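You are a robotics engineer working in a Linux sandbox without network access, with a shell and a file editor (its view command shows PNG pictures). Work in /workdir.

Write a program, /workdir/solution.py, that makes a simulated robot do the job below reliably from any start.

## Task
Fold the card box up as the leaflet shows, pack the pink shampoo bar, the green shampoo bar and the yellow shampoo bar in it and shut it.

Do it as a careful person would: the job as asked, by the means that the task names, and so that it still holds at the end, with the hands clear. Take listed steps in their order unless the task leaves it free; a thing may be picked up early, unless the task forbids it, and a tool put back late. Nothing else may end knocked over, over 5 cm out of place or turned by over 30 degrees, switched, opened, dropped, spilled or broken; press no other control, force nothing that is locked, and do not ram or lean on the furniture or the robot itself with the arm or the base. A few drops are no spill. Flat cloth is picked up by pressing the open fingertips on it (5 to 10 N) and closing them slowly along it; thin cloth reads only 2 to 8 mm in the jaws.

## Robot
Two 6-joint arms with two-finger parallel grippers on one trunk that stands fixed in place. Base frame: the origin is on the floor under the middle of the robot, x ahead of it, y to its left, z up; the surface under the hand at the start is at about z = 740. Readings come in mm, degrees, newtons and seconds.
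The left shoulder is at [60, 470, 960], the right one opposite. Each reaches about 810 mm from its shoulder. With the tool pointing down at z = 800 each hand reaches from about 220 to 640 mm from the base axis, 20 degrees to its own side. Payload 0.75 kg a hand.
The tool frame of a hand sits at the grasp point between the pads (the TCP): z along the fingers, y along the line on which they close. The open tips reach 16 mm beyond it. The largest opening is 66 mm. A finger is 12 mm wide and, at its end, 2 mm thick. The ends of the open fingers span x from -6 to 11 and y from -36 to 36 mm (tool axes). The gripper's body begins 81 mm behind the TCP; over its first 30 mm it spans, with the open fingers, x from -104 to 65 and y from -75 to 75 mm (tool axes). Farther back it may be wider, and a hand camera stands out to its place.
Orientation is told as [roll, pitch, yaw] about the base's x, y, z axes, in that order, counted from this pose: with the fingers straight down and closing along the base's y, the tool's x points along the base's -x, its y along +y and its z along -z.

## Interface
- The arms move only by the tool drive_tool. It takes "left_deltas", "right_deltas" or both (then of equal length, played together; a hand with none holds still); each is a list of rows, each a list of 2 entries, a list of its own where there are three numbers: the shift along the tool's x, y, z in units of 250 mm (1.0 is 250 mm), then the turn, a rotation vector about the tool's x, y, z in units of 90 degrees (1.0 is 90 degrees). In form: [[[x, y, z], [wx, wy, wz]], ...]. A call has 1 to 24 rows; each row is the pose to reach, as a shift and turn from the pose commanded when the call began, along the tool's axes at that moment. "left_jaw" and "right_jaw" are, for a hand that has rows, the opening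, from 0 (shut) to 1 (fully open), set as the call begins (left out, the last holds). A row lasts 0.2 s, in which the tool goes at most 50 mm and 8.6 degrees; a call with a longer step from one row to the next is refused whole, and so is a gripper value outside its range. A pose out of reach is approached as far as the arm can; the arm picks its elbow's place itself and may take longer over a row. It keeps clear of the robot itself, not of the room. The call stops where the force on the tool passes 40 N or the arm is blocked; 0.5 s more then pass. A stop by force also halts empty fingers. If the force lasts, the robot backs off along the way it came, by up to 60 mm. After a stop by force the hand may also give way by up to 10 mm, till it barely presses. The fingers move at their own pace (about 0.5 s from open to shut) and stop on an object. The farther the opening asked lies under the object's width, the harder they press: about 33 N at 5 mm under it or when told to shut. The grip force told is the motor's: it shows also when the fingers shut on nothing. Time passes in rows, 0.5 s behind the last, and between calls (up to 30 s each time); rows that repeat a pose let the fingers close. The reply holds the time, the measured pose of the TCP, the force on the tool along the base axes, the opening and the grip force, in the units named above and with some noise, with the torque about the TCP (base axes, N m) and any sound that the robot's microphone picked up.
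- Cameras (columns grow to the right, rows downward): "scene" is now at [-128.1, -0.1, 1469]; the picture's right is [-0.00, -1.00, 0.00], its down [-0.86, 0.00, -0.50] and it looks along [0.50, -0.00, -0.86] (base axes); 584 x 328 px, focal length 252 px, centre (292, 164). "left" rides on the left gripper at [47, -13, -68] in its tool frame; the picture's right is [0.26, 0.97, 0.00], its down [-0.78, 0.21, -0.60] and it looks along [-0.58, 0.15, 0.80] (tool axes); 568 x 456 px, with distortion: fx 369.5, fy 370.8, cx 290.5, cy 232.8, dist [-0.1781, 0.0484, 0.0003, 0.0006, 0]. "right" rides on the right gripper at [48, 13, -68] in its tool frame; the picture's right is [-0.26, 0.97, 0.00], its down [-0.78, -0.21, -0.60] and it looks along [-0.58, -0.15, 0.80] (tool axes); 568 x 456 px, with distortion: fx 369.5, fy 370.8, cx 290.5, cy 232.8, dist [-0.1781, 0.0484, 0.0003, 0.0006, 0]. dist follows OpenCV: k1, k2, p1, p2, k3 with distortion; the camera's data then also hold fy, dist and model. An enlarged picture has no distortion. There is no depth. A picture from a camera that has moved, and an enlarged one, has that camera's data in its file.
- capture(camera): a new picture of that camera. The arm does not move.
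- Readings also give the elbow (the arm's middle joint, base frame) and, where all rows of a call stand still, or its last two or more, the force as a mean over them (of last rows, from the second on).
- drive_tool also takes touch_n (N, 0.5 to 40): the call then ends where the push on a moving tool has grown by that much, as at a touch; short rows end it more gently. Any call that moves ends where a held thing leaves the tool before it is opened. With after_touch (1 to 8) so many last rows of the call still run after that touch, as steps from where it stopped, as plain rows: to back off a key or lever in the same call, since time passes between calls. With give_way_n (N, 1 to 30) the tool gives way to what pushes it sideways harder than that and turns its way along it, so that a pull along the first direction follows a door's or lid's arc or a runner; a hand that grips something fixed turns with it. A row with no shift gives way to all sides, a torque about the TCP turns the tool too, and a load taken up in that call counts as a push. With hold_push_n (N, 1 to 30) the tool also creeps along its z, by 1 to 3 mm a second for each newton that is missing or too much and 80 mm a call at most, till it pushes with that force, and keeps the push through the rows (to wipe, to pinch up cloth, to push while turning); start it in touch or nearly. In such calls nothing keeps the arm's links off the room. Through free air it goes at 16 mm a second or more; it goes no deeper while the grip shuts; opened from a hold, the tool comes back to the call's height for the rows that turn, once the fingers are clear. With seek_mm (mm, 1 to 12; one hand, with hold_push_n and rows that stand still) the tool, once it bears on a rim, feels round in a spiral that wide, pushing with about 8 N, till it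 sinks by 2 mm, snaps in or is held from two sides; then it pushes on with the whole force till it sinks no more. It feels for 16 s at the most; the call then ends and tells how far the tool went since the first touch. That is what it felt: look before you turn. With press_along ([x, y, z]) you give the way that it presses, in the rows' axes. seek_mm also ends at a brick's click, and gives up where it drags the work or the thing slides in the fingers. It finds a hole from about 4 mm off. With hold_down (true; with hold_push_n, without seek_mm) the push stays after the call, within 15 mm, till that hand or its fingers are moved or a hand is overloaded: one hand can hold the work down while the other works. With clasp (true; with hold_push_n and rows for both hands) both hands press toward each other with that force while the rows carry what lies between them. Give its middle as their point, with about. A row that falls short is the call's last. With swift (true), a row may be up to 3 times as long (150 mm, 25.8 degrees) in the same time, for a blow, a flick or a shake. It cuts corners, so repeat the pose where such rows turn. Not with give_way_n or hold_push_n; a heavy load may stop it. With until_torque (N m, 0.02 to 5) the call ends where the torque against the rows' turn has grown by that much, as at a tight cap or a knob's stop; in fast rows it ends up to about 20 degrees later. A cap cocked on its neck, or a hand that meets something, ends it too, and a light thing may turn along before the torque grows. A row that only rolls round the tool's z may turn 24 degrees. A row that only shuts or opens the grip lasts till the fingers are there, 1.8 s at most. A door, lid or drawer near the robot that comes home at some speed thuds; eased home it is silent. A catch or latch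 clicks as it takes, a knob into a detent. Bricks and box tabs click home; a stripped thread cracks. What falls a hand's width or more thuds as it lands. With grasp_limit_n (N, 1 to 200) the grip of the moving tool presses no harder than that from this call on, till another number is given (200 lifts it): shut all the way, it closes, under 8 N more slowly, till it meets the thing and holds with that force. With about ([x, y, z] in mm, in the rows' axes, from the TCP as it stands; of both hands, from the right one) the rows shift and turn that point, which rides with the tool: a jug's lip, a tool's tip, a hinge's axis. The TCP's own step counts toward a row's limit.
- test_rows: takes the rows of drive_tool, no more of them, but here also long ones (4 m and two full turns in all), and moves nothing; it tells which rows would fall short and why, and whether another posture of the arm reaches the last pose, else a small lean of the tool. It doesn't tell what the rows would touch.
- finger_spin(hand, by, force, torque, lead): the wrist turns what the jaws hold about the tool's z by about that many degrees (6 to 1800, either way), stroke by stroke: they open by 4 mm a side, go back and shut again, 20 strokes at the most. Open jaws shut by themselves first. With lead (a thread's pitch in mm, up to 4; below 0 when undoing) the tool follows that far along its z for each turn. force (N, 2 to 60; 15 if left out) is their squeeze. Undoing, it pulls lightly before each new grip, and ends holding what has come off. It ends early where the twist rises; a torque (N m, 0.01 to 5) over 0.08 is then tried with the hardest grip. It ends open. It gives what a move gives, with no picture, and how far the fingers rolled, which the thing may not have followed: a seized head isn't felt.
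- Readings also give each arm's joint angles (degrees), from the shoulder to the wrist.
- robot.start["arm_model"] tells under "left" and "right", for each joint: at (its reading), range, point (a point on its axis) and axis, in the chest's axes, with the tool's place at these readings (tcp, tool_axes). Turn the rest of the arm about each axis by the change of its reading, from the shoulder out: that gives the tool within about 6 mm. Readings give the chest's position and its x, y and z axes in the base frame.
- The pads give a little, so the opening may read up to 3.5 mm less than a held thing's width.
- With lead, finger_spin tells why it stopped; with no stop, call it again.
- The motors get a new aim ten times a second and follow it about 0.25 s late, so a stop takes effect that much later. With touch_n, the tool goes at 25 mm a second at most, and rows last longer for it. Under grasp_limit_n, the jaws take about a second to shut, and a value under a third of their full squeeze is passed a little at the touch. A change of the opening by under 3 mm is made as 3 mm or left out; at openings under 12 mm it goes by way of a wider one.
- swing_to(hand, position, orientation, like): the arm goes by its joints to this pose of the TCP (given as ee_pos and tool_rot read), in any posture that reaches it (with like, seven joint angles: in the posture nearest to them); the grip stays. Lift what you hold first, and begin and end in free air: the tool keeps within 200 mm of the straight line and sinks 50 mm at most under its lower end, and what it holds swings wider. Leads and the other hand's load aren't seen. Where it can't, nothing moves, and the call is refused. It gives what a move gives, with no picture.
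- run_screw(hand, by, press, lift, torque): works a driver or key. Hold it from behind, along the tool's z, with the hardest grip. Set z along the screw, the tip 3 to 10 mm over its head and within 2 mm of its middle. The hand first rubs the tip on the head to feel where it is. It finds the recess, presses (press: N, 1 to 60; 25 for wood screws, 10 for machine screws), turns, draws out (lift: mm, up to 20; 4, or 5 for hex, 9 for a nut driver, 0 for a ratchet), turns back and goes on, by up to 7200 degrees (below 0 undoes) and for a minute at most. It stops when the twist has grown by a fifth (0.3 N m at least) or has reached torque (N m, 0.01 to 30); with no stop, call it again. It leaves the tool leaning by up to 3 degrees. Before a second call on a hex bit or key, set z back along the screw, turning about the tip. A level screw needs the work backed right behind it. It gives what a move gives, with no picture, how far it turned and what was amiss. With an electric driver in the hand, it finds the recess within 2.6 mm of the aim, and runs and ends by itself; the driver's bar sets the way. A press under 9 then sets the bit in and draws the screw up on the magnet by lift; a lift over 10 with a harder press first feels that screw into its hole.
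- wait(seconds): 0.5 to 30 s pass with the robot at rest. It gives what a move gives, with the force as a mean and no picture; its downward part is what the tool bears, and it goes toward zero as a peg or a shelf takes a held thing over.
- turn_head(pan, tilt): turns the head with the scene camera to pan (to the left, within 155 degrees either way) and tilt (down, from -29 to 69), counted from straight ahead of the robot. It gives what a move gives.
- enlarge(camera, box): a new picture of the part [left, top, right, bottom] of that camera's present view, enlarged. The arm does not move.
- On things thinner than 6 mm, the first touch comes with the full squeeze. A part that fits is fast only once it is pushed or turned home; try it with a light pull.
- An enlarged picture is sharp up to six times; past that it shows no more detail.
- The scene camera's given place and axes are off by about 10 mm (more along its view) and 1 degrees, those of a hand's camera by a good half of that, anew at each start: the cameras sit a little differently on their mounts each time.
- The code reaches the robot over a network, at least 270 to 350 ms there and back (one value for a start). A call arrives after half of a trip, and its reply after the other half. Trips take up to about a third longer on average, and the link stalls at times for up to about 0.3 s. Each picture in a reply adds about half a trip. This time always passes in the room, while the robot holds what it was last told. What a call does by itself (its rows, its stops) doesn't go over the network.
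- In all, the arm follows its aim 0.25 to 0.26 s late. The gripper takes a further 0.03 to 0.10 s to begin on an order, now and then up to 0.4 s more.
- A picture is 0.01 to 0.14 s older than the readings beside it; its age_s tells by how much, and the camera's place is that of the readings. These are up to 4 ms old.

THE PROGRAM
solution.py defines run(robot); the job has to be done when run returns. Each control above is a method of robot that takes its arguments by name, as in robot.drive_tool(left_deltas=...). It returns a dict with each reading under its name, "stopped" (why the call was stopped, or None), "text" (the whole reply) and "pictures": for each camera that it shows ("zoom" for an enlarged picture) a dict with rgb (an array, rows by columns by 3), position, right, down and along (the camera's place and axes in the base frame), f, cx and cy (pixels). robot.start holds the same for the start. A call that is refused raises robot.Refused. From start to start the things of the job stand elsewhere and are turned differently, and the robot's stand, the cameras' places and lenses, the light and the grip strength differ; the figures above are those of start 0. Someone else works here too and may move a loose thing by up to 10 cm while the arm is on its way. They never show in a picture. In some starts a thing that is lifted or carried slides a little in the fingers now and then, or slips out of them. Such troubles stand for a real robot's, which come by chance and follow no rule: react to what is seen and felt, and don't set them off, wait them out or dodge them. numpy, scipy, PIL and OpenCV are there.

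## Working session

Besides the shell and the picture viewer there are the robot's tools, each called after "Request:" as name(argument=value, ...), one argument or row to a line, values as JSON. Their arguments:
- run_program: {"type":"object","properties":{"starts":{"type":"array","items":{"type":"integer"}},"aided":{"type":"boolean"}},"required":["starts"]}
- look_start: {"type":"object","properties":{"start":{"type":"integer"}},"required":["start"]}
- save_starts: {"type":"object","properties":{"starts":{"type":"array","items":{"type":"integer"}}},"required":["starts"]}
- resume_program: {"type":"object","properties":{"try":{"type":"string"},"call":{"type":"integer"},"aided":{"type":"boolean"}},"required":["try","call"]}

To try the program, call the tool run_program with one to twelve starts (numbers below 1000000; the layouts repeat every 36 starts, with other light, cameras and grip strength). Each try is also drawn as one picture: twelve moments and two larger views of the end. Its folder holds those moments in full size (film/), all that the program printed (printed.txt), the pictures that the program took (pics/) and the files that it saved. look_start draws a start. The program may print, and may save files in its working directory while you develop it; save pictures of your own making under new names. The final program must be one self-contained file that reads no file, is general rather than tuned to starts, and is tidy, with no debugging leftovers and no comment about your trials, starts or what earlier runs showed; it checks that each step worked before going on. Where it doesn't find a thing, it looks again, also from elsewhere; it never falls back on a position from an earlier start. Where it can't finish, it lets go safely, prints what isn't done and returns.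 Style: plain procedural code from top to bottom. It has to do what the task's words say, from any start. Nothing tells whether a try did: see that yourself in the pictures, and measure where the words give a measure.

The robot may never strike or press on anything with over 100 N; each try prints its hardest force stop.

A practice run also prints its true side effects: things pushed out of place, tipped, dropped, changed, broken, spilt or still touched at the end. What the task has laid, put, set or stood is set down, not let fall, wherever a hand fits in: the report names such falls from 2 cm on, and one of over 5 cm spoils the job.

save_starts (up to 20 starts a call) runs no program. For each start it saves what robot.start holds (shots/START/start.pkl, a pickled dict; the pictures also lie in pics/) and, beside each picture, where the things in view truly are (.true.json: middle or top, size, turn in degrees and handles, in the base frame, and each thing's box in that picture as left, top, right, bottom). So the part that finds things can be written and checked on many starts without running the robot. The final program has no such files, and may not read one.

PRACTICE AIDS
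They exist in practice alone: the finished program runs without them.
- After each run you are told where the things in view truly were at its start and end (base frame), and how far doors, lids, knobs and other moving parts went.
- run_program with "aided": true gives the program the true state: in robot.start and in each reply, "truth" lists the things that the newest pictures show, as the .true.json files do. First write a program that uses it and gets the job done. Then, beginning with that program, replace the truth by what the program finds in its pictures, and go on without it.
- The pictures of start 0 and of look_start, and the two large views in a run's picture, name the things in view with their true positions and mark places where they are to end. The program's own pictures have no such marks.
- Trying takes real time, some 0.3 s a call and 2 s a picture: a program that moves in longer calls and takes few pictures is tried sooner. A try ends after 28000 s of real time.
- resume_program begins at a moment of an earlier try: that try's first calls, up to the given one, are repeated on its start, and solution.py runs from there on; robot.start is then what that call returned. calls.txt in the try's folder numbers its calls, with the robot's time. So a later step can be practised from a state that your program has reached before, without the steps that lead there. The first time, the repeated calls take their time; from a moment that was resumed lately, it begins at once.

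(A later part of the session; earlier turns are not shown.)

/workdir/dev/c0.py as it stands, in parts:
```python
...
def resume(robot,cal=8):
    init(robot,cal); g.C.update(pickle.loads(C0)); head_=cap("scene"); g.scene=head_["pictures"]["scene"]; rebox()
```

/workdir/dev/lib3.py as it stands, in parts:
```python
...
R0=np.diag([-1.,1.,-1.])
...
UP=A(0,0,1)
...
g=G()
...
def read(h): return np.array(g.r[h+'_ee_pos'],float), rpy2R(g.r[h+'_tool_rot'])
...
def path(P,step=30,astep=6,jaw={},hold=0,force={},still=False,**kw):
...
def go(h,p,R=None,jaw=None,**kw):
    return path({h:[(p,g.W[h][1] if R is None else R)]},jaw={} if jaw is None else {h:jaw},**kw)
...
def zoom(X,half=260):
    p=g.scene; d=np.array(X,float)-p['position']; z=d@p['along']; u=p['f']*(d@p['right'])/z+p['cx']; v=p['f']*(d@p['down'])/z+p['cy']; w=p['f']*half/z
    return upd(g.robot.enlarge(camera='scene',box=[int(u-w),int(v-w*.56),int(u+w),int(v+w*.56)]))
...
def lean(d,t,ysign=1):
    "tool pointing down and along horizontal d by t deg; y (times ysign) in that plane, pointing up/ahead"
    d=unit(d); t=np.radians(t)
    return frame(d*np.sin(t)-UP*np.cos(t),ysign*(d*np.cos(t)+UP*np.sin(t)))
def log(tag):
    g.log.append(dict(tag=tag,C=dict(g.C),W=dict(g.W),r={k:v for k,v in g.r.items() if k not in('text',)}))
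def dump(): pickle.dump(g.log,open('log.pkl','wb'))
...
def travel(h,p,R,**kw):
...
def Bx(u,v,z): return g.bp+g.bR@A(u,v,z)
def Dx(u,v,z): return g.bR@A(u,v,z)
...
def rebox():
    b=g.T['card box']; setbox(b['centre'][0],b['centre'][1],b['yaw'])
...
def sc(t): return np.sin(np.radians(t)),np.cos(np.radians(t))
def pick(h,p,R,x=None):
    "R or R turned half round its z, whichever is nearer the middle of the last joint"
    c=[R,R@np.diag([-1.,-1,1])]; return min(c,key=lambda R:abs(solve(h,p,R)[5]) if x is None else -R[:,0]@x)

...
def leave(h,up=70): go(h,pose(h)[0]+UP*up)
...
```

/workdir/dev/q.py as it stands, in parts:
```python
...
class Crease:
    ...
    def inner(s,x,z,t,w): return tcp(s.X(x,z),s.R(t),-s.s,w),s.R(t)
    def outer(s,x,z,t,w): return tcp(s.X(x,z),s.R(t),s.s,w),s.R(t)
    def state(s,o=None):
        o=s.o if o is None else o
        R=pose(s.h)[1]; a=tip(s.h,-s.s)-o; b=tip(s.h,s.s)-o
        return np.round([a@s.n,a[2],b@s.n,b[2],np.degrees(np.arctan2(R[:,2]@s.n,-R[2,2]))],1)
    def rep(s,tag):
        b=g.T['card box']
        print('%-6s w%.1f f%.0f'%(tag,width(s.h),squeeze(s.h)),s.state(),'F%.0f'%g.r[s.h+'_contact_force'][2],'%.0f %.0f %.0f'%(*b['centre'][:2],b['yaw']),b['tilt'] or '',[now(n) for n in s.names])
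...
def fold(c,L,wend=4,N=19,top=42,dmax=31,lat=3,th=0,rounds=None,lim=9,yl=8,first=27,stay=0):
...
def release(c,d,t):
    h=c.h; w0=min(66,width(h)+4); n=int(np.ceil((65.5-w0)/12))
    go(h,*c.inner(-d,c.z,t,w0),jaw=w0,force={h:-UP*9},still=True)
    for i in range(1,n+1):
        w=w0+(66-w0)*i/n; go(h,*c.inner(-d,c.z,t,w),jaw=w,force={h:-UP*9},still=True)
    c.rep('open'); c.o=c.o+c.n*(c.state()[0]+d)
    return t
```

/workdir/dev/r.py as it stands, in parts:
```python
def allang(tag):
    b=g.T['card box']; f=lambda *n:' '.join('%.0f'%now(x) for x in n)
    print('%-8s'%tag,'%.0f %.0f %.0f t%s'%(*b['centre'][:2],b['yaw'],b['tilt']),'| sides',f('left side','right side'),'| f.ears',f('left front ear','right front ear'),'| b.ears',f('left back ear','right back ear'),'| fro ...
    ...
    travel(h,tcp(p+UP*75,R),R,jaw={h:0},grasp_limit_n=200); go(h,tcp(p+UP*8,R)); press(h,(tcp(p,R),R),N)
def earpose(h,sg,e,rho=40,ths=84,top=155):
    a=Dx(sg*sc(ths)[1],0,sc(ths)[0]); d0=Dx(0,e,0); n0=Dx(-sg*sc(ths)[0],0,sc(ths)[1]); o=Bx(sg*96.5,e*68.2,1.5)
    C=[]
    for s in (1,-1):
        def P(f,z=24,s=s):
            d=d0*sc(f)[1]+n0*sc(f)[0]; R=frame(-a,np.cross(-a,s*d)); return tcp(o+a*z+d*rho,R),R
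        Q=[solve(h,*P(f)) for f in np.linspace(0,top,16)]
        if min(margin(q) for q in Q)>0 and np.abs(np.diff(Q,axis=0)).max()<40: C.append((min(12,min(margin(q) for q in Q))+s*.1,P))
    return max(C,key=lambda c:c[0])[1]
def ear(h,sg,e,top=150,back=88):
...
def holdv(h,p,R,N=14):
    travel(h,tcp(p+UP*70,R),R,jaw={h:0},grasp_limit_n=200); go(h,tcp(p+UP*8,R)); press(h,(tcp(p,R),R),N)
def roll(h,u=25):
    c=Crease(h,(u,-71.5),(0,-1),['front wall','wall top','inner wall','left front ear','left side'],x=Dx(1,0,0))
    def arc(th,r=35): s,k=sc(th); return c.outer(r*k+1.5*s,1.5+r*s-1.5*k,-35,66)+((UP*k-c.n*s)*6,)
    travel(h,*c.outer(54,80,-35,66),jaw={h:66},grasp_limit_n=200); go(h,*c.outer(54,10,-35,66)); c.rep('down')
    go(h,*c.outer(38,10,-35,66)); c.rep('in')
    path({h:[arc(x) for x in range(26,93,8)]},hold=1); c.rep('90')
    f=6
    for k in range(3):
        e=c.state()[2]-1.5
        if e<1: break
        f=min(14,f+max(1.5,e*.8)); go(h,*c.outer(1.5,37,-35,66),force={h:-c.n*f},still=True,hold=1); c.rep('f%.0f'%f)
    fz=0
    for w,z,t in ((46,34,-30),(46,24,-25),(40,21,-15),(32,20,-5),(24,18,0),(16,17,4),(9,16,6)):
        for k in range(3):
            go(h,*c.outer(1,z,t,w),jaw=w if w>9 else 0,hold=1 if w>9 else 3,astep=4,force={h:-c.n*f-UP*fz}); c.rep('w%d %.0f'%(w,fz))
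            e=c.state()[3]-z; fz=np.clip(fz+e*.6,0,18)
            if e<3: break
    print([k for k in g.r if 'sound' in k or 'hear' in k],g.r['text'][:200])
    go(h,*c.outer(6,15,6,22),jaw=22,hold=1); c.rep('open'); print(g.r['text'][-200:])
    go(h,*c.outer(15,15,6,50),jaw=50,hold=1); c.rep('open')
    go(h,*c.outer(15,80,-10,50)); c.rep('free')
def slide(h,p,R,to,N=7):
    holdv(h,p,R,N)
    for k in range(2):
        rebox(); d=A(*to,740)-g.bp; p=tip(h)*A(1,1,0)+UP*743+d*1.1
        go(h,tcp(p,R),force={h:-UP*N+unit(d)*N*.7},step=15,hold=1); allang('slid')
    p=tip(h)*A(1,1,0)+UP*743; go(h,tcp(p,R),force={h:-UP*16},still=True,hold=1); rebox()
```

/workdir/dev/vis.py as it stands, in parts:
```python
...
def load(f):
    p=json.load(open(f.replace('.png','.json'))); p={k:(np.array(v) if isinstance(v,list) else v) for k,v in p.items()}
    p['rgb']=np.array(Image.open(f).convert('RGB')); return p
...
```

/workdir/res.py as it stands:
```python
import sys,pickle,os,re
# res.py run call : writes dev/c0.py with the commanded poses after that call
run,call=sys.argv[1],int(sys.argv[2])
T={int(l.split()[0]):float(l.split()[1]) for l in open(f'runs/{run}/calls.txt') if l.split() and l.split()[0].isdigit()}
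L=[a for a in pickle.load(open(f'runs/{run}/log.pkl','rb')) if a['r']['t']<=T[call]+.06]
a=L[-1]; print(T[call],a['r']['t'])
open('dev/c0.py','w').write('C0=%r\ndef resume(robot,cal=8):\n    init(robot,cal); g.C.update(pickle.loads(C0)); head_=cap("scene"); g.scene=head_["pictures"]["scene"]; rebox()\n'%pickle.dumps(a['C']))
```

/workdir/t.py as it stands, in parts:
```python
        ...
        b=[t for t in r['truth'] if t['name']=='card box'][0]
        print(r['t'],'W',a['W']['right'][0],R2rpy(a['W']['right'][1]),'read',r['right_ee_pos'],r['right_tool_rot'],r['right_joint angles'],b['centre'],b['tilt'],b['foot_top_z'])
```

Request:
run_program(
  starts=[8],
  aided=true,
)

```text
start 8: the program ran to its end; ended at 233 s after 84 calls; force stops 0; side effects: none; picture: runs/053_start8/film.png
truly, at the start (base frame, mm): card box middle [400.0, 9.0, 741.0], turned 172.0 degrees; shampoo bar middle [300.0, 353.0, 759.0], turned -102.0 degrees; card box inside top [400.0, 7.0, 743.0], turned 172.0 degrees; shampoo bar middle [386.0, 325.0, 759.0], turned -116.0 degrees; shampoo bar middle [471.0, 297.0, 759.0], turned -105.0 degrees; card box right side middle [282.0, 26.0, 741.0], turned to 0.0 degrees (shut 90.0, open 0.0); card box right back ear middle [269.0, -66.0, 741.0], turned to 0.0 degrees (shut 90.0, open 0.0); card box right front ear middle [297.0, 122.0, 741.0], turned to -0.0 degrees (shut 90.0, open 0.0); drying board middle [386.0, 325.0, 744.0], turned -108.0 degrees; card box back wall middle [387.0, -84.0, 741.0], turned to -0.0 degrees (shut 90.0, open 0.0); card box front wall middle [414.0, 102.0, 741.0], turned to -0.0 degrees (shut 90.0, open 0.0); card box right lid wing middle [265.0, -159.0, 741.0], turned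 to 0.0 degrees (shut 90.0, open 0.0); card box wall top middle [418.0, 128.0, 741.0], turned to -0.0 degrees (shut 90.0, open 0.0); card box inner wall middle [422.0, 153.0, 741.0], turned to 0.0 degrees (shut 90.0, open 0.0); card box lid middle [374.0, -172.0, 741.0], turned to 0.0 degrees (shut 90.0, open 0.0); card box left side middle [518.0, -8.0, 741.0], turned to 0.0 degrees (shut 90.0, open 0.0)
truly, at the end (base frame, mm): card box middle [392.0, -196.0, 741.0], turned 169.0 degrees; shampoo bar middle [300.0, 353.0, 759.0], turned -102.0 degrees; card box inside top [391.0, -198.0, 743.0], turned 169.0 degrees; shampoo bar middle [386.0, 325.0, 759.0], turned -116.0 degrees; shampoo bar middle [471.0, 297.0, 759.0], turned -105.0 degrees; card box right side middle [296.0, -177.0, 764.0], turned to 86.8 degrees (shut 90.0, open 0.0); card box right front ear middle [311.0, -81.0, 764.0], turned to -8.4 degrees (shut 90.0, open 0.0); card box right back ear middle [274.0, -267.0, 764.0], turned to -8.7 degrees (shut 90.0, open 0.0); card box front wall middle [410.0, -103.0, 742.0], turned to 0.2 degrees (shut 90.0, open 0.0); card box back wall middle [373.0, -288.0, 742.0], turned to 0.1 degrees (shut 90.0, open 0.0); card box wall top middle [415.0, -78.0, 742.0], turned to -0.0 degrees (shut 90.0, open 0.0); card box inner wall middle [420.0, -53.0, 742.0], turned to -0.0 degrees (shut 90.0, open 0.0); card box right lid wing middle [248.0, -357.0, 742.0], turned to 0.0 degrees (shut 90.0, open 0.0); card box left side middle [488.0, -215.0, 764.0], turned to 86.6 degrees (shut 90.0, open 0.0); card box lid middle [356.0, -376.0, 742.0], turned to -0.1 degrees (shut 90.0, open 0.0); card box left back ear middle [474.0, -307.0, 764.0], turned to -10.3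 degrees (shut 90.0, open 0.0)
truly, parts that move: card box right side turns from 90 (shut) to 0 (open) degrees: 0 at the start, 0 to 145.5 on the way, 86.8 at the end; card box right back ear turns from 90 (shut) to 0 (open) degrees: 0 at the start, -22.1 to 0.3 on the way, -8.7 at the end; card box right front ear turns from 90 (shut) to 0 (open) degrees: -0 at the start, -21.6 to 0.3 on the way, -8.4 at the end; card box back wall turns from 90 (shut) to 0 (open) degrees: -0 at the start, -0 to 0.3 on the way, 0.1 at the end; card box front wall turns from 90 (shut) to 0 (open) degrees: -0 at the start, -0 to 0.2 on the way, 0.2 at the end; card box right lid wing turns from 90 (shut) to 0 (open) degrees: 0 at the start, 0 to 0 on the way, 0 at the end; card box wall top turns from 90 (shut) to 0 (open) degrees: -0 at the start, -0 to -0 on the way, -0 at the end; card box inner wall turns from 90 (shut) to 0 (open) degrees: 0 at the start, 0 to 0 on the way, -0 at the end
11.   11.8  42.2] F21 390 -196 168  [143.4, -16.0]
stay   w9.3 f8 [-18.5   5.2 -11.6  11.4  42.1] F20 390 -196 168  [144.7, -19.4]
stay   w9.3 f9 [-18.9   5.  -12.   11.2  42.1] F20 389 -196 168  [145.5, -21.6]
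stay   w9.3 f9 [-19.5   4.7 -12.6  10.9  42.1] F21 389 -196 168  [145.7, -22.3]
open   w64.3 f0 [-20.8   4.4  27.1  47.3  41.9] F10 388 -196 168  [87.0, -10.1]
free   w65.5 f0 [-11.1  70.9  54.4  71.3   0.4] F1 386 -196 168  [87.0, -10.1]
far      386 -196 168 t0 | sides 87 0 | f.ears -10 nan | b.ears -10 nan | front 0 -0 -0 | lid -0 -0 nan 0 nan
inner  w65.2 f0 [-16.3   2.9  48.9   5.2   2. ] F19 387 -196 168  [0.4, 0.3]
outer  w65.4 f0 [-15.9   5.1  49.3   0.2  -4.3] F15 387 -196 168  [0.4, 0.3]
both   w65.4 f0 [-16.1   2.8  49.2   0.7  -1.9] F27 387 -196 168  [0.4, 0.3]
close0 w61.6 f7 [-16.1   2.8  45.5   0.7  -2. ] F24 387 -196 168  [0.5, 0.3]
top    w57.4 f8 [-16.7   3.8  34.3  30.1  27.3] F28 387 -196 168  [41.3, 0.3]
   d 16.5 th 0 exp 40 w1 56.8
open   w64.8 f0 [-17.5   3.6  40.1  33.4  27.4] F11 388 -196 168  [16.5, 0.3]
land   w65.7 f0 [-18.9   3.   46.7   4.    0.9] F17 387 -196 168  [16.5, 0.3]
close1 w62.5 f8 [-18.5   2.8  44.    3.6   0.7] F16 387 -196 168  [16.5, 0.3]
top    w49.6 f8 [-19.7   4.7  17.2  37.8  42. ] F26 387 -196 168  [77.0, 0.3]
   d 19.2 th 14 exp 72 w1 50.2
open   w64.5 f0 [-19.8   4.6  27.9  47.9  42.2] F12 388 -195 168  [37.5, 0.3]
land   w65.8 f0 [-24.8   2.9  41.    3.9   0.9] F18 387 -196 168  [37.5, 0.3]
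close2 w50.7 f5 [-24.4   3.1  26.3   3.4   0.3] F17 387 -196 168  [52.9, 0.3]
top    w29.5 f0 [-14.1   4.4   7.9  24.   41.6] F21 387 -196 168  [115.2, 0.3]
   d 13.7 th 32 exp 87 w1 37.8
w23    w20.1 f0 [-12.8   4.3   2.1  17.8  42.1] F22 387 -196 168  [127.4, 0.2]
w17    w15.4 f4 [-11.8   4.9  -0.4  15.2  41.9] F20 387 -196 168  [135.6, -2.1]
w11    w11.5 f10 [-10.2   6.3  -1.7  14.   42.4] F23 387 -196 168  [140.2, -6.7]
w5     w8.4 f11 [-8.5  7.7 -2.4 13.4 43. ] F27 387 -196 168  [142.8, -12.2]
w4     w5.5 f13 [-7.4  8.9 -3.4 12.7 43.2] F27 387 -196 169  [145.3, -18.7]
stay   w5.2 f19 [-8.7  9.1 -4.9 12.6 43. ] F28 389 -196 168  [145.5, -21.6]
open   w64.6 f0 [-14.6   4.6  33.4  47.8  42. ] F10 392 -195 169  [86.8, -8.4]
free   w66.0 f0 [-6.8 70.9 59.2 70.9  0. ] F-3 392 -196 169  [86.8, -8.4]
near     392 -196 169 t0 | sides 87 87 | f.ears -10 -8 | b.ears nan -9 | front 0 -0 -0 | lid 0 -0 nan nan 0
near     392 -196 169 t0 | sides 87 87 | f.ears nan -8 | b.ears -10 -9 | front 0 -0 -0 | lid 0 -0 nan nan 0
```

```bash
cd /workdir
python3 res.py 053_start8 84; cat > dev/e23.py <<'E'
def run(robot):
    resume(robot); h='right'
    try:
        rebox(); travel('right',*earpose('right',-1,1)(0,95))
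        holdv('left',Bx(-10,-155,3),lean(Dx(0,1,0),32,-1)); allang('held')
        for sg,e in ((-1,1),(-1,-1),(1,1),(1,-1)): rebox(); ear('right',sg,e,155); allang('ear')
        leave('left',80)
        travel('left',[330,250,950],R0)
        rebox(); fold(Crease(h,(0,-120),(0,-1),['inner wall','wall top','front wall']),45,wend=8,yl=8,first=40); allang('hook')
        rebox(); fold(Crease(h,(0,-71.5),(0,-1),['front wall','wall top','inner wall']),46.6,rounds=1,first=42); allang('front')
        rebox(); R=lean(Dx(0,-1,0),25); R=pick(h,Bx(0,25,20),R)
        slide(h,Bx(-15,25,3),R,(350,-95)); allang('held')
        roll('left'); allang('rolled')
        travel('left',[330,200,950],R0); leave(h,90); allang('free'); zoom(Bx(0,0,0),180)
    finally: dump()
E
cat dev/lib3.py dev/q.py dev/r.py dev/c0.py dev/e23.py > solution.py
```

```text
232.5 232.2
```

Request:
resume_program(
  try="053_start8",
  call=84,
  aided=true,
)

```text
start 8: the program crashed; ended at 260 s after 12 calls; force stops 0; side effects: bar box inner is still touched; picture: runs/054_start8/film.png
truly, at the start (base frame, mm): card box middle [400.0, 9.0, 741.0], turned 172.0 degrees; shampoo bar middle [300.0, 353.0, 759.0], turned -102.0 degrees; card box inside top [400.0, 7.0, 743.0], turned 172.0 degrees; shampoo bar middle [386.0, 325.0, 759.0], turned -116.0 degrees; shampoo bar middle [471.0, 297.0, 759.0], turned -105.0 degrees; card box right side middle [282.0, 26.0, 741.0], turned to 0.0 degrees (shut 90.0, open 0.0); card box right back ear middle [269.0, -66.0, 741.0], turned to 0.0 degrees (shut 90.0, open 0.0); card box right front ear middle [297.0, 122.0, 741.0], turned to -0.0 degrees (shut 90.0, open 0.0); drying board middle [386.0, 325.0, 744.0], turned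 -108.0 degrees; card box back wall middle [387.0, -84.0, 741.0], turned to -0.0 degrees (shut 90.0, open 0.0); card box front wall middle [414.0, 102.0, 741.0], turned to -0.0 degrees (shut 90.0, open 0.0); card box right lid wing middle [265.0, -159.0, 741.0], turned to 0.0 degrees (shut 90.0, open 0.0); card box wall top middle [418.0, 128.0, 741.0], turned to -0.0 degrees (shut 90.0, open 0.0); card box inner wall middle [422.0, 153.0, 741.0], turned to 0.0 degrees (shut 90.0, open 0.0); card box lid middle [374.0, -172.0, 741.0], turned to 0.0 degrees (shut 90.0, open 0.0); card box left side middle [518.0, -8.0, 741.0], turned to 0.0 degrees (shut 90.0, open 0.0)
truly, at the end (base frame, mm): card box middle [395.0, -197.0, 742.0], turned 170.0 degrees; shampoo bar middle [300.0, 353.0, 759.0], turned -102.0 degrees; card box inside top [395.0, -199.0, 743.0], turned 170.0 degrees; shampoo bar middle [386.0, 325.0, 759.0], turned -116.0 degrees; shampoo bar middle [471.0, 297.0, 759.0], turned -105.0 degrees; card box inner wall middle [421.0, -54.0, 741.0], turned to 0.2 degrees (shut 90.0, open 0.0); card box wall top middle [417.0, -79.0, 741.0], turned to -0.1 degrees (shut 90.0, open 0.0); card box left back ear middle [454.0, -282.0, 766.0], turned to 80.8 degrees (shut 90.0, open 0.0); card box front wall middle [412.0, -104.0, 742.0], turned to -0.2 degrees (shut 90.0, open 0.0); card box left side middle [492.0, -215.0, 764.0], turned to 84.1 degrees (shut 90.0, open 0.0); card box back wall middle [378.0, -290.0, 741.0], turned to 0.0 degrees (shut 90.0, open 0.0); card box left front ear middle [514.0, -121.0, 763.0], turned to -9.9 degrees (shut 90.0, open 0.0); card box right front ear middle [312.0, -84.0, 764.0], turned to -8.4 degrees (shut 90.0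, open 0.0); card box left lid wing middle [468.0, -400.0, 742.0], turned to 0.1 degrees (shut 90.0, open 0.0); card box lid middle [362.0, -377.0, 742.0], turned to 0.1 degrees (shut 90.0, open 0.0); card box right back ear middle [278.0, -271.0, 764.0], turned to -8.7 degrees (shut 90.0, open 0.0)
truly, parts that move: card box right side turns from 90 (shut) to 0 (open) degrees: 0 at the start, 0 to 145.5 on the way, 86.8 at the end; card box right back ear turns from 90 (shut) to 0 (open) degrees: 0 at the start, -22.1 to 0.3 on the way, -8.7 at the end; card box right front ear turns from 90 (shut) to 0 (open) degrees: -0 at the start, -21.6 to 0.3 on the way, -8.4 at the end; card box back wall turns from 90 (shut) to 0 (open) degrees: -0 at the start, -0 to 0.3 on the way, 0 at the end; card box front wall turns from 90 (shut) to 0 (open) degrees: -0 at the start, -0.9 to 0.2 on the way, -0.2 at the end; card box right lid wing turns from 90 (shut) to 0 (open) degrees: 0 at the start, 0 to 0 on the way, 0 at the end; card box wall top turns from 90 (shut) to 0 (open) degrees: -0 at the start, -0.1 to 0.3 on the way, -0.1 at the end; card box inner wall turns from 90 (shut) to 0 (open) degrees: 0 at the start, 0 to 0.5 on the way, 0.2 at the end
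held     392 -196 169 t0 | sides 87 87 | f.ears -10 -8 | b.ears -10 nan | front -0 -0 0 | lid 0 -0 nan 0 nan
   top w1.8 f33 155.3 83.7 [395.0, -197.0, 742.0] 170.0 [ 1.3 -1.   0.5]
   free w19.8 f0 80.8 84.1 [395.0, -197.0, 742.0] 170.0 [ 1.4  1.5 -0.3]
ear      395 -197 170 t0 | sides 84 nan | f.ears -10 -8 | b.ears 81 -9 | front -0 -0 0 | lid 0 0 nan 0 nan
Traceback (most recent call last):
  File "solution.py", line 346, in run
    for sg,e in ((-1,1),(-1,-1),(1,1),(1,-1)): rebox(); ear('right',sg,e,155); allang('ear')
                                                        ~~~^^^^^^^^^^^^^^^^^^
  File "solution.py", line 304, in ear
    f0=g.T[nm]['now']; travel(h,*P(f0,75),jaw={h:30},grasp_limit_n=200); go(h,*P(f0))
                       ~~~~~~^^^^^^^^^^^^^^^^^^^^^^^^^^^^^^^^^^^^^^^^^^
  File "solution.py", line 150, in travel
    q1=solve(h,p+DP[h],R); assert margin(q1)>0,('travel',h,p,q1)
                                  ^^^^^^^^^^^^
AssertionError: ('travel', 'right', array([ 524.8, -110.6,  831.3]), None)
```

```bash
cd /workdir; sed -i 's/ths=84,top=155/ths=89,top=155/; s/P(f0,75)/P(f0,68)/' dev/r.py; cat dev/lib3.py dev/q.py dev/r.py dev/c0.py dev/e23.py > solution.py
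```

```text
(no output)
```

Request:
resume_program(
  try="053_start8",
  call=84,
  aided=true,
)

```text
start 8: the program crashed; ended at 382 s after 65 calls; force stops 0; side effects: bar box inner is still touched; picture: runs/055_start8/film.png
truly, at the start (base frame, mm): card box middle [400.0, 9.0, 741.0], turned 172.0 degrees; shampoo bar middle [300.0, 353.0, 759.0], turned -102.0 degrees; card box inside top [400.0, 7.0, 743.0], turned 172.0 degrees; shampoo bar middle [386.0, 325.0, 759.0], turned -116.0 degrees; shampoo bar middle [471.0, 297.0, 759.0], turned -105.0 degrees; card box right side middle [282.0, 26.0, 741.0], turned to 0.0 degrees (shut 90.0, open 0.0); card box right back ear middle [269.0, -66.0, 741.0], turned to 0.0 degrees (shut 90.0, open 0.0); card box right front ear middle [297.0, 122.0, 741.0], turned to -0.0 degrees (shut 90.0, open 0.0); drying board middle [386.0, 325.0, 744.0], turned -108.0 degrees; card box back wall middle [387.0, -84.0, 741.0], turned to -0.0 degrees (shut 90.0, open 0.0); card box front wall middle [414.0, 102.0, 741.0], turned to -0.0 degrees (shut 90.0, open 0.0); card box right lid wing middle [265.0, -159.0, 741.0], turned to 0.0 degrees (shut 90.0, open 0.0); card box wall top middle [418.0, 128.0, 741.0], turned to -0.0 degrees (shut 90.0, open 0.0); card box inner wall middle [422.0, 153.0, 741.0], turned to 0.0 degrees (shut 90.0, open 0.0); card box lid middle [374.0, -172.0, 741.0], turned to 0.0 degrees (shut 90.0, open 0.0); card box left side middle [518.0, -8.0, 741.0], turned to 0.0 degrees (shut 90.0, open 0.0)
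truly, at the end (base frame, mm): card box middle [395.0, -202.0, 742.0], turned 171.0 degrees; shampoo bar middle [300.0, 353.0, 759.0], turned -102.0 degrees; card box inside top [394.0, -204.0, 743.0], turned 171.0 degrees; shampoo bar middle [386.0, 325.0, 759.0], turned -116.0 degrees; shampoo bar middle [471.0, 297.0, 759.0], turned -105.0 degrees; card box inner wall middle [411.0, -105.0, 763.0], turned to 2.7 degrees (shut 90.0, open 0.0); card box front wall middle [410.0, -109.0, 741.0], turned to -0.0 degrees (shut 90.0, open 0.0); card box wall top middle [413.0, -89.0, 744.0], turned to 128.6 degrees (shut 90.0, open 0.0); card box left front ear middle [475.0, -141.0, 765.0], turned to 80.2 degrees (shut 90.0, open 0.0); card box right front ear middle [338.0, -118.0, 765.0], turned to 80.3 degrees (shut 90.0, open 0.0); card box left side middle [491.0, -218.0, 764.0], turned to 87.1 degrees (shut 90.0, open 0.0); card box right side middle [298.0, -186.0, 764.0], turned to 87.0 degrees (shut 90.0, open 0.0); card box left back ear middle [454.0, -285.0, 765.0], turned to 80.7 degrees (shut 90.0, open 0.0); card box right back ear middle [311.0, -262.0, 765.0], turned to 78.5 degrees (shut 90.0, open 0.0); card box back wall middle [379.0, -295.0, 742.0], turned to -0.0 degrees (shut 90.0, open 0.0); drying board middle [386.0, 325.0, 744.0], turned -108.0 degrees
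truly, parts that move: card box right side turns from 90 (shut) to 0 (open) degrees: 0 at the start, 0 to 90 on the way, 87 at the end; card box right back ear turns from 90 (shut) to 0 (open) degrees: 0 at the start, -8.8 to 150.6 on the way, 78.5 at the end; card box right front ear turns from 90 (shut) to 0 (open) degrees: -0 at the start, -8.4 to 153.7 on the way, 80.3 at the end; card box back wall turns from 90 (shut) to 0 (open) degrees: -0 at the start, -0.6 to 0.4 on the way, -0 at the end; card box front wall turns from 90 (shut) to 0 (open) degrees: -0 at the start, -2.9 to 0.7 on the way, -0 at the end; card box right lid wing turns from 90 (shut) to 0 (open) degrees: 0 at the start, 0 to 0 on the way, 0 at the end; card box wall top turns from 90 (shut) to 0 (open) degrees: -0 at the start, -0.2 to 142.9 on the way, 128.6 at the end; card box inner wall turns from 90 (shut) to 0 (open) degrees: 0 at the start, -1.2 to 13.1 on the way, 2.7 at the end
 -0.1]
top    w46.0 f0 [-18.4   3.9  17.1  33.1  39.5] F12 395 -197 170  [-1.2, 13.9, -0.1]
   d 17.9 th 0 exp 58 w1 54.0
open   w65.1 f0 [-19.9   4.1  29.9  46.1  40.1] F10 394 -198 170  [-1.2, 13.9, -0.1]
land   w65.8 f0 [-22.4   4.1  43.4   4.8   0.6] F22 394 -198 170  [-1.2, 13.9, -0.1]
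close1 w64.3 f9 [-22.5   3.7  41.8   4.2   0.5] F23 394 -198 170  [-1.2, 13.8, -0.1]
top    w54.0 f5 [-24.9   3.9  15.1  40.1  42.1] F21 394 -198 170  [13.1, 56.1, -0.1]
   d 24.3 th 25 exp 90 w1 44.3
open   w65.0 f0 [-25.7   3.7  22.6  47.3  42.1] F10 394 -199 170  [-0.2, 25.0, -0.0]
land   w65.8 f0 [-29.7   4.   36.1   5.2   1. ] F22 394 -200 170  [-0.2, 24.9, -0.1]
close2 w65.4 f8 [-29.8   4.   35.6   5.    0.9] F21 394 -200 170  [-0.1, 24.8, -0.1]
top    w45.9 f6 [-35.2   4.3  -1.1  35.   42. ] F23 395 -200 170  [11.8, 79.2, -0.1]
   d 34.1 th 43 exp 132 w1 43.0
w39    w36.4 f0 [-35.3   3.9  -8.1  28.1  41.7] F21 395 -200 170  [9.2, 94.8, -0.0]
w33    w30.4 f0 [-34.3   3.9 -11.6  24.1  41.7] F19 395 -200 170  [9.1, 101.5, -0.0]
w27    w24.9 f0 [-33.5   3.7 -15.   20.4  42. ] F22 395 -200 170  [8.7, 108.1, -0.0]
w21    w18.8 f0 [-33.    4.  -19.   16.5  41.6] F20 395 -200 170  [8.5, 114.7, -0.0]
w15    w13.5 f0 [-32.2   3.8 -22.1  12.8  41.7] F18 395 -200 170  [7.7, 124.7, -0.1]
w9     w8.2 f4 [-31.1   4.  -25.    9.4  41.8] F19 395 -200 170  [4.2, 142.9, -0.1]
STOP stopped in row 2 (right hand): the held thing left the tool; the commanded pose is now the measured one
Traceback (most recent call last):
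  File "solution.py", line 349, in run
    rebox(); fold(Crease(h,(0,-120),(0,-1),['inner wall','wall top','front wall']),45,wend=8,yl=8,first=40); allang('hook')
             ~~~~^^^^^^^^^^^^^^^^^^^^^^^^^^^^^^^^^^^^^^^^^^^^^^^^^^^^^^^^^^^^^^^^^^^^^^^^^^^^^^^^^^^^^^^^^^
  File "solution.py", line 267, in fold
    w=max(wend,w-6); go(h,*c.inner(-d,z,t,w+1),jaw=max(0,w-2),force=F(N-2,lat+2),grasp_limit_n=22,hold=1,still=True); c.rep('w%d'%w)
                     ~~^^^^^^^^^^^^^^^^^^^^^^^^^^^^^^^^^^^^^^^^^^^^^^^^^^^^^^^^^^^^^^^^^^^^^^^^^^^^^^^^^^^^^^^^^^^^^
  File "solution.py", line 102, in go
    return path({h:[(p,g.W[h][1] if R is None else R)]},jaw={} if jaw is None else {h:jaw},**kw)
  File "solution.py", line 99, in path
    raise Stop
<run_path>.Stop
```

```bash
cd /workdir; tail -3 runs/055_start8/calls.txt; python3 res.py 055_start8 148; cat > dev/e24.py <<'E'
def run(robot):
    resume(robot); h='right'
    try:
        c=Crease(h,(0,-120),(0,-1),['inner wall','wall top','front wall']); c.z=4; c.o=c.o+c.n*(c.state()[0]+31)
        release(c,31,42); path({h:[c.inner(-31,30,42,66),c.inner(-23,70,0,66)]}); c.rep('free')
        rebox(); fold(Crease(h,(0,-71.5),(0,-1),['front wall','wall top','inner wall']),46.6,rounds=1,first=42); allang('front')
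        rebox(); R=lean(Dx(0,-1,0),25); R=pick(h,Bx(0,25,20),R)
        slide(h,Bx(-15,25,3),R,(350,-95)); allang('held')
        roll('left'); allang('rolled')
        travel('left',[330,200,950],R0); leave(h,90); allang('free'); zoom(Bx(0,0,0),180)
    finally: dump()
E
cat dev/lib3.py dev/q.py dev/r.py dev/c0.py dev/e24.py > solution.py
```

```text
147 378.8 s drive_tool
148 380.0 s drive_tool
149 381.6 s drive_tool
380.0 380.0
```

Request:
resume_program(
  try="055_start8",
  call=148,
  aided=true,
)

```text
start 8: the program ran to its end; ended at 453 s after 43 calls; force stops 0; side effects: none; picture: runs/056_start8/film.png
truly, at the start (base frame, mm): card box middle [400.0, 9.0, 741.0], turned 172.0 degrees; shampoo bar middle [300.0, 353.0, 759.0], turned -102.0 degrees; card box inside top [400.0, 7.0, 743.0], turned 172.0 degrees; shampoo bar middle [386.0, 325.0, 759.0], turned -116.0 degrees; shampoo bar middle [471.0, 297.0, 759.0], turned -105.0 degrees; card box right side middle [282.0, 26.0, 741.0], turned to 0.0 degrees (shut 90.0, open 0.0); card box right back ear middle [269.0, -66.0, 741.0], turned to 0.0 degrees (shut 90.0, open 0.0); card box right front ear middle [297.0, 122.0, 741.0], turned to -0.0 degrees (shut 90.0, open 0.0); drying board middle [386.0, 325.0, 744.0], turned -108.0 degrees; card box back wall middle [387.0, -84.0, 741.0], turned to -0.0 degrees (shut 90.0, open 0.0); card box front wall middle [414.0, 102.0, 741.0], turned to -0.0 degrees (shut 90.0, open 0.0); card box right lid wing middle [265.0, -159.0, 741.0], turned to 0.0 degrees (shut 90.0, open 0.0); card box wall top middle [418.0, 128.0, 741.0], turned to -0.0 degrees (shut 90.0, open 0.0); card box inner wall middle [422.0, 153.0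, 741.0], turned to 0.0 degrees (shut 90.0, open 0.0); card box lid middle [374.0, -172.0, 741.0], turned to 0.0 degrees (shut 90.0, open 0.0); card box left side middle [518.0, -8.0, 741.0], turned to 0.0 degrees (shut 90.0, open 0.0)
truly, at the end (base frame, mm): card box middle [351.0, -96.0, 741.0], turned 174.0 degrees; shampoo bar middle [300.0, 353.0, 759.0], turned -102.0 degrees; card box inside top [351.0, -97.0, 743.0], turned 174.0 degrees; shampoo bar middle [386.0, 325.0, 759.0], turned -116.0 degrees; shampoo bar middle [471.0, 297.0, 759.0], turned -105.0 degrees; card box left back ear middle [415.0, -176.0, 765.0], turned to 80.4 degrees (shut 90.0, open 0.0); card box left side middle [448.0, -106.0, 764.0], turned to 86.9 degrees (shut 90.0, open 0.0); card box back wall middle [341.0, -189.0, 742.0], turned to 0.0 degrees (shut 90.0, open 0.0); card box right back ear middle [270.0, -160.0, 765.0], turned to 78.3 degrees (shut 90.0, open 0.0); card box left front ear middle [428.0, -30.0, 766.0], turned to 79.2 degrees (shut 90.0, open 0.0); card box right side middle [254.0, -85.0, 764.0], turned to 86.5 degrees (shut 90.0, open 0.0); card box right front ear middle [289.0, -10.0, 766.0], turned to 69.7 degrees (shut 90.0, open 0.0); card box front wall middle [362.0, -2.0, 742.0], turned to 0.0 degrees (shut 90.0, open 0.0); card box wall top middle [364.0, 24.0, 743.0], turned to 24.1 degrees (shut 90.0, open 0.0); card box lid middle [331.0, -278.0, 742.0], turned to -0.0 degrees (shut 90.0, open 0.0); card box inner wall middle [367.0, 47.0, 753.0], turned to 0.1 degrees (shut 90.0, open 0.0)
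truly, parts that move: card box right side turns from 90 (shut) to 0 (open) degrees: 0 at the start, 0 to 92 on the way, 86.5 at the end; card box right back ear turns from 90 (shut) to 0 (open) degrees: 0 at the start, -8.8 to 150.6 on the way, 78.3 at the end; card box right front ear turns from 90 (shut) to 0 (open) degrees: -0 at the start, -8.4 to 153.7 on the way, 69.7 at the end; card box back wall turns from 90 (shut) to 0 (open) degrees: -0 at the start, -0.6 to 0.4 on the way, 0 at the end; card box front wall turns from 90 (shut) to 0 (open) degrees: -0 at the start, -2.9 to 0.7 on the way, 0 at the end; card box right lid wing turns from 90 (shut) to 0 (open) degrees: 0 at the start, 0 to 0 on the way, 0 at the end; card box wall top turns from 90 (shut) to 0 (open) degrees: -0 at the start, -0.2 to 143.2 on the way, 24.1 at the end; card box inner wall turns from 90 (shut) to 0 (open) degrees: 0 at the start, -1.8 to 13.1 on the way, 0.1 at the end
-7.6  3.7 40.  46.9 42.3] F11 395 -201 170  [0.1, 24.1, 0.2]
free   w65.7 f0 [ 0.8 70.7 66.5 71.1  0.3] F1 394 -203 171  [0.1, 24.2, 0.2]
front    394 -203 171 t0 | sides 87 87 | f.ears 80 80 | b.ears 81 78 | front 0 24 0 | lid -0 nan nan nan nan
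slid     346 -88 174 t0 | sides 87 87 | f.ears 79 80 | b.ears 80 78 | front 0 27 0 | lid 0 -0 nan nan nan
slid     352 -93 174 t0 | sides 87 87 | f.ears 79 80 | b.ears 80 78 | front 0 27 0 | lid 0 -0 nan nan nan
held     352 -94 174 t0 | sides 87 87 | f.ears 79 80 | b.ears 80 78 | front 0 27 0 | lid 0 -0 nan nan nan
down   w65.8 f0 [  0.4  47.5  54.4   9.8 -34.9] F4 352 -94 174  [-0.0, 25.1, 0.1, 79.2, 86.9]
in     w66.0 f0 [-16.3  47.6  37.7   9.6 -35.2] F2 352 -94 174  [-0.0, 24.0, 0.1, 79.2, 86.9]
90     w66.0 f0 [-62.5  79.3  -9.1  40.6 -35.9] F2 352 -94 174  [-0.0, 24.0, 0.1, 79.2, 86.9]
w46 0  w46.0 f0 [-49.6  62.1 -10.   38.7 -30.6] F2 352 -94 174  [-0.0, 24.0, 0.1, 79.2, 86.9]
w46 3  w46.0 f0 [-48.7  57.5  -8.9  34.4 -30.2] F3 352 -94 174  [-0.0, 24.0, 0.1, 79.2, 86.9]
w46 3  w45.9 f0 [-48.9  46.   -7.5  26.2 -25.5] F4 352 -94 174  [-0.0, 24.0, 0.1, 79.2, 86.9]
w40 4  w39.8 f0 [-44.8  32.6  -6.5  21.8 -15.7] F4 352 -94 174  [-0.0, 24.0, 0.1, 79.2, 86.9]
w32 5  w31.8 f0 [-39.6  18.7  -8.   15.9  -5.2] F2 352 -94 174  [-0.0, 24.0, 0.1, 79.2, 86.9]
w24 2  w23.8 f0 [-34.2  19.4 -10.4  18.9  -1.1] F2 352 -94 174  [-0.0, 24.0, 0.1, 79.2, 86.9]
w16 3  w15.8 f0 [-25.6  15.6  -9.8  16.5   3.2] F2 352 -94 174  [-0.0, 24.0, 0.1, 79.2, 86.9]
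w9 3   w0.0 f26 [-14.6  16.1 -14.6  16.1   5. ] F2 352 -94 174  [-0.0, 24.0, 0.1, 79.2, 86.9]
[] t: 442.6
left_ee_pos: [323.4, -32.6, 770.3]
left_tool_rot: [6.2, -1.0, -9.8]
left_contact_force: [-6.7, 14.7, 1.5]
left_mean force: [-6.59, 15.06, 1.85]
left_wrist_torque: [-0.11, 0.05, -0.12]
left_wi
open   w22.1 f0 [-16.8  13.9   5.2  16.2   6.1] F2 352 -94 174  [-0.0, 24.0, 0.1, 79.2, 86.9]
joints allow a turn about the tool's z of: [40.0, -120.0]
chest position: [-0.2, 0.0, 960.1]
chest axes: [[1.0, 0.0, 0.0002], [0.0, 1.0, -0.0001], [-0.0002, 0.0001, 1.0]]
head pan, tilt: [-15.0, 54.9]
open   w49.9 f0 [-34.1  10.5  15.5  16.    6.3] F3 352 -94 174  [-0.0, 24.0, 0.1, 79.2, 86.9]
free   w49.9 f0 [-33.4  87.7  15.8  79.1  -9.9] F-1 352 -94 174  [-0.0, 24.1, 0.1, 79.2, 86.9]
rolled   352 -94 174 t0 | sides 87 86 | f.ears 79 70 | b.ears 80 78 | front -0 24 0 | lid 0 -0 nan nan nan
free     351 -96 174 t0 | sides 87 86 | f.ears 79 70 | b.ears 80 78 | front 0 24 0 | lid 0 -0 nan nan nan
```

```bash
cd /workdir && head -14 runs/056_start8/printed.txt; sed -n '149,166p' runs/056_start8/calls.txt
```

```text
open   w65.0 f0 [-32.8   4.1  15.7  47.3  41.8] F10 395 -201 170  [1.5, 75.9, -0.1]
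free   w66.0 f0 [-24.   71.8  42.   72.    0.2] F2 394 -203 170  [1.5, 75.9, -0.0]
inner  w66.0 f1 [-13.3   3.7  52.7   6.2   2.2] F20 395 -202 170  [-0.1, 18.3, -1.7]
outer  w65.1 f0 [-11.9   8.4  53.    3.6  -4.2] F27 395 -202 170  [-0.9, 0.5, 0.3]
both   w65.8 f0 [-13.1   4.   52.7   4.1   0.2] F15 395 -202 170  [-0.0, 1.9, 0.2]
close0 w53.2 f6 [-12.5   3.5  40.7   3.5  -0. ] F19 395 -202 170  [-0.1, 24.0, 0.2]
top    w39.8 f0 [-8.1  3.6 21.8 29.9 41.3] F29 395 -201 170  [0.0, 24.1, 0.2]
   d 6.6 th 0 exp 50 w1 48.1
open   w64.3 f0 [-7.6  3.7 40.  46.9 42.3] F11 395 -201 170  [0.1, 24.1, 0.2]
free   w65.7 f0 [ 0.8 70.7 66.5 71.1  0.3] F1 394 -203 171  [0.1, 24.2, 0.2]
front    394 -203 171 t0 | sides 87 87 | f.ears 80 80 | b.ears 81 78 | front 0 24 0 | lid -0 nan nan nan nan
slid     346 -88 174 t0 | sides 87 87 | f.ears 79 80 | b.ears 80 78 | front 0 27 0 | lid 0 -0 nan nan nan
slid     352 -93 174 t0 | sides 87 87 | f.ears 79 80 | b.ears 80 78 | front 0 27 0 | lid 0 -0 nan nan nan
held     352 -94 174 t0 | sides 87 87 | f.ears 79 80 | b.ears 80 78 | front 0 27 0 | lid 0 -0 nan nan nan
149 380.4 s capture
150 382.1 s drive_tool
151 383.2 s drive_tool
152 384.7 s drive_tool
153 385.8 s drive_tool
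154 386.8 s drive_tool
155 387.8 s drive_tool
156 390.5 s drive_tool
157 391.7 s drive_tool
158 393.2 s drive_tool
159 395.4 s drive_tool
160 397.0 s drive_tool
161 398.9 s drive_tool
162 401.1 s drive_tool
163 405.0 s drive_tool
164 406.1 s drive_tool
165 407.3 s drive_tool
166 408.9 s drive_tool
```

```bash
cd /workdir
python3 - <<'E'
import pickle
L=pickle.load(open('runs/055_start8/log.pkl','rb'))
for a in L[24:36]: print(a['r']['t'],a['r']['left_ee_pos'],a['r']['right_ee_pos'])
s=open('dev/r.py').read()
a=s.index("def roll("); b=s.index("def slide(")
s=s[:a]+'''FN=['front wall','wall top','inner wall','left front ear','right front ear','left side']
def scoop(h,u=15):
    c=Crease(h,(u,-71.5),(0,-1),FN,x=Dx(1,0,0)); t=-42; w=30
    def arc(th,r=78): s,k=sc(th); return c.outer(r*k,1.5+r*s,t,w)+((UP*k-c.n*s)*3,)
    travel(h,*c.outer(104,70,t,w),jaw={h:w},grasp_limit_n=200); go(h,*c.outer(104,5,t,w)); c.rep('down')
    go(h,*c.outer(82,5,t,w)); c.rep('in')
    path({h:[arc(x) for x in range(10,101,10)]},hold=1); c.rep('up')
    path({h:[c.outer(30,72,t,w),c.outer(75,70,t,w),c.outer(90,100,t,w)]}); c.rep('free')
def roll(h,u=25):
    c=Crease(h,(u,-71.5),(0,-1),FN,x=Dx(1,0,0)); w=46; t=-32
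    def P(th,ps,F,r=31):
        s,k=sc(th); a,b=sc(th+ps); return c.inner(45.1*k+r*b+2*a,1.5+45.1*s+r*a-2*b,t,w)+((UP*b-c.n*a)*F,)
    travel(h,*c.inner(70,85,t,w),jaw={h:w},grasp_limit_n=200); go(h,*c.inner(62,62,t,w)); c.rep('down')
    path({h:[P(55,18,0),P(70,24,1),P(82,28,2),P(92,32,4),P(92,48,6)]},hold=1); c.rep('48')
    path({h:[P(92,62,6),P(92,76,6),P(92,90,6)]},hold=1); c.rep('90')
    fz=6; f=3
    for w,z,t in ((40,27,-24),(35,24,-15),(29,21,-7),(22,19,0),(15,17,4),(9,16,6)):
        for k in range(3):
            go(h,*c.outer(1,z,t,w),jaw=w if w>9 else 0,hold=1 if w>9 else 3,astep=4,force={h:-c.n*f-UP*fz}); c.rep('w%d %.0f %.0f'%(w,fz,f))
            a=c.state(); e=a[3]-z; fz=np.clip(fz+e*.6,0,18); f=np.clip(f+(a[2]-.5)*.7,0,10)
            if e<3 and a[2]<4: break
    print(list(g.r),g.r['text'][:100])
    go(h,*c.outer(6,16,6,22),jaw=22,hold=1); c.rep('open')
    go(h,*c.outer(15,16,6,50),jaw=50,hold=1); c.rep('open')
    go(h,*c.outer(15,80,-10,50)); c.rep('free')
'''+s[b:]
s=s.replace("def slide(h,p,R,to,N=7):\n    holdv(h,p,R,N)\n","def slide(h,to,N=7):\n    R=g.W[h][1]\n")
open('dev/r.py','w').write(s)
E
sed -n '108,122p' runs/055_start8/calls.txt
```

```text
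299.5 [430.8, -35.8, 752.5] [332.3, -250.6, 834.5]
305.1 [430.8, -35.9, 752.5] [325.8, -93.4, 827.4]
306.7 [430.8, -35.9, 752.5] [315.8, -68.5, 825.2]
307.9 [430.8, -35.9, 752.5] [314.9, -67.1, 779.7]
309.8 [430.8, -35.9, 752.5] [315.0, -67.6, 778.9]
315.3 [430.8, -35.9, 752.5] [325.7, -146.9, 779.5]
319.4 [430.8, -35.9, 752.5] [355.2, -114.1, 779.5]
320.9 [430.8, -35.9, 752.5] [356.3, -111.3, 781.2]
322.1 [430.8, -35.9, 752.5] [355.9, -113.5, 833.7]
323.8 [431.7, -36.8, 832.2] [356.0, -113.0, 834.5]
326.7 [331.7, 254.0, 948.6] [356.3, -112.6, 835.5]
328.2 [331.5, 255.0, 948.9] [421.4, -56.7, 825.2]
108 297.0 s drive_tool
109 298.2 s drive_tool
110 299.5 s drive_tool
111 305.1 s drive_tool
112 306.7 s drive_tool
113 307.9 s drive_tool
114 309.8 s drive_tool
115 315.3 s drive_tool
116 319.4 s drive_tool
117 320.9 s drive_tool
118 322.1 s drive_tool
119 323.8 s drive_tool
120 326.7 s drive_tool
121 328.2 s drive_tool
122 329.6 s drive_tool
```

```bash
cd /workdir && python3 res.py 055_start8 120; cat > dev/e24.py <<'E'
def run(robot):
    resume(robot); h='right'
    try:
        rebox(); fold(Crease(h,(0,-116.6),(0,-1),['inner wall','wall top','front wall']),48.2,rounds=1,first=30); allang('front')
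        rebox(); R=lean(Dx(0,-1,0),30); R=pick(h,Bx(0,25,20),R)
        holdv(h,Bx(-15,30,3),R,15); rebox(); scoop('left'); allang('scooped')
        slide(h,(350,-95)); allang('held')
        roll('left'); allang('rolled')
        travel('left',[330,200,950],R0); leave(h,90); allang('free'); zoom(Bx(0,0,0),180)
    finally: dump()
E
cat dev/lib3.py dev/q.py dev/r.py dev/c0.py dev/e24.py > solution.py
```

```text
326.7 326.7
```

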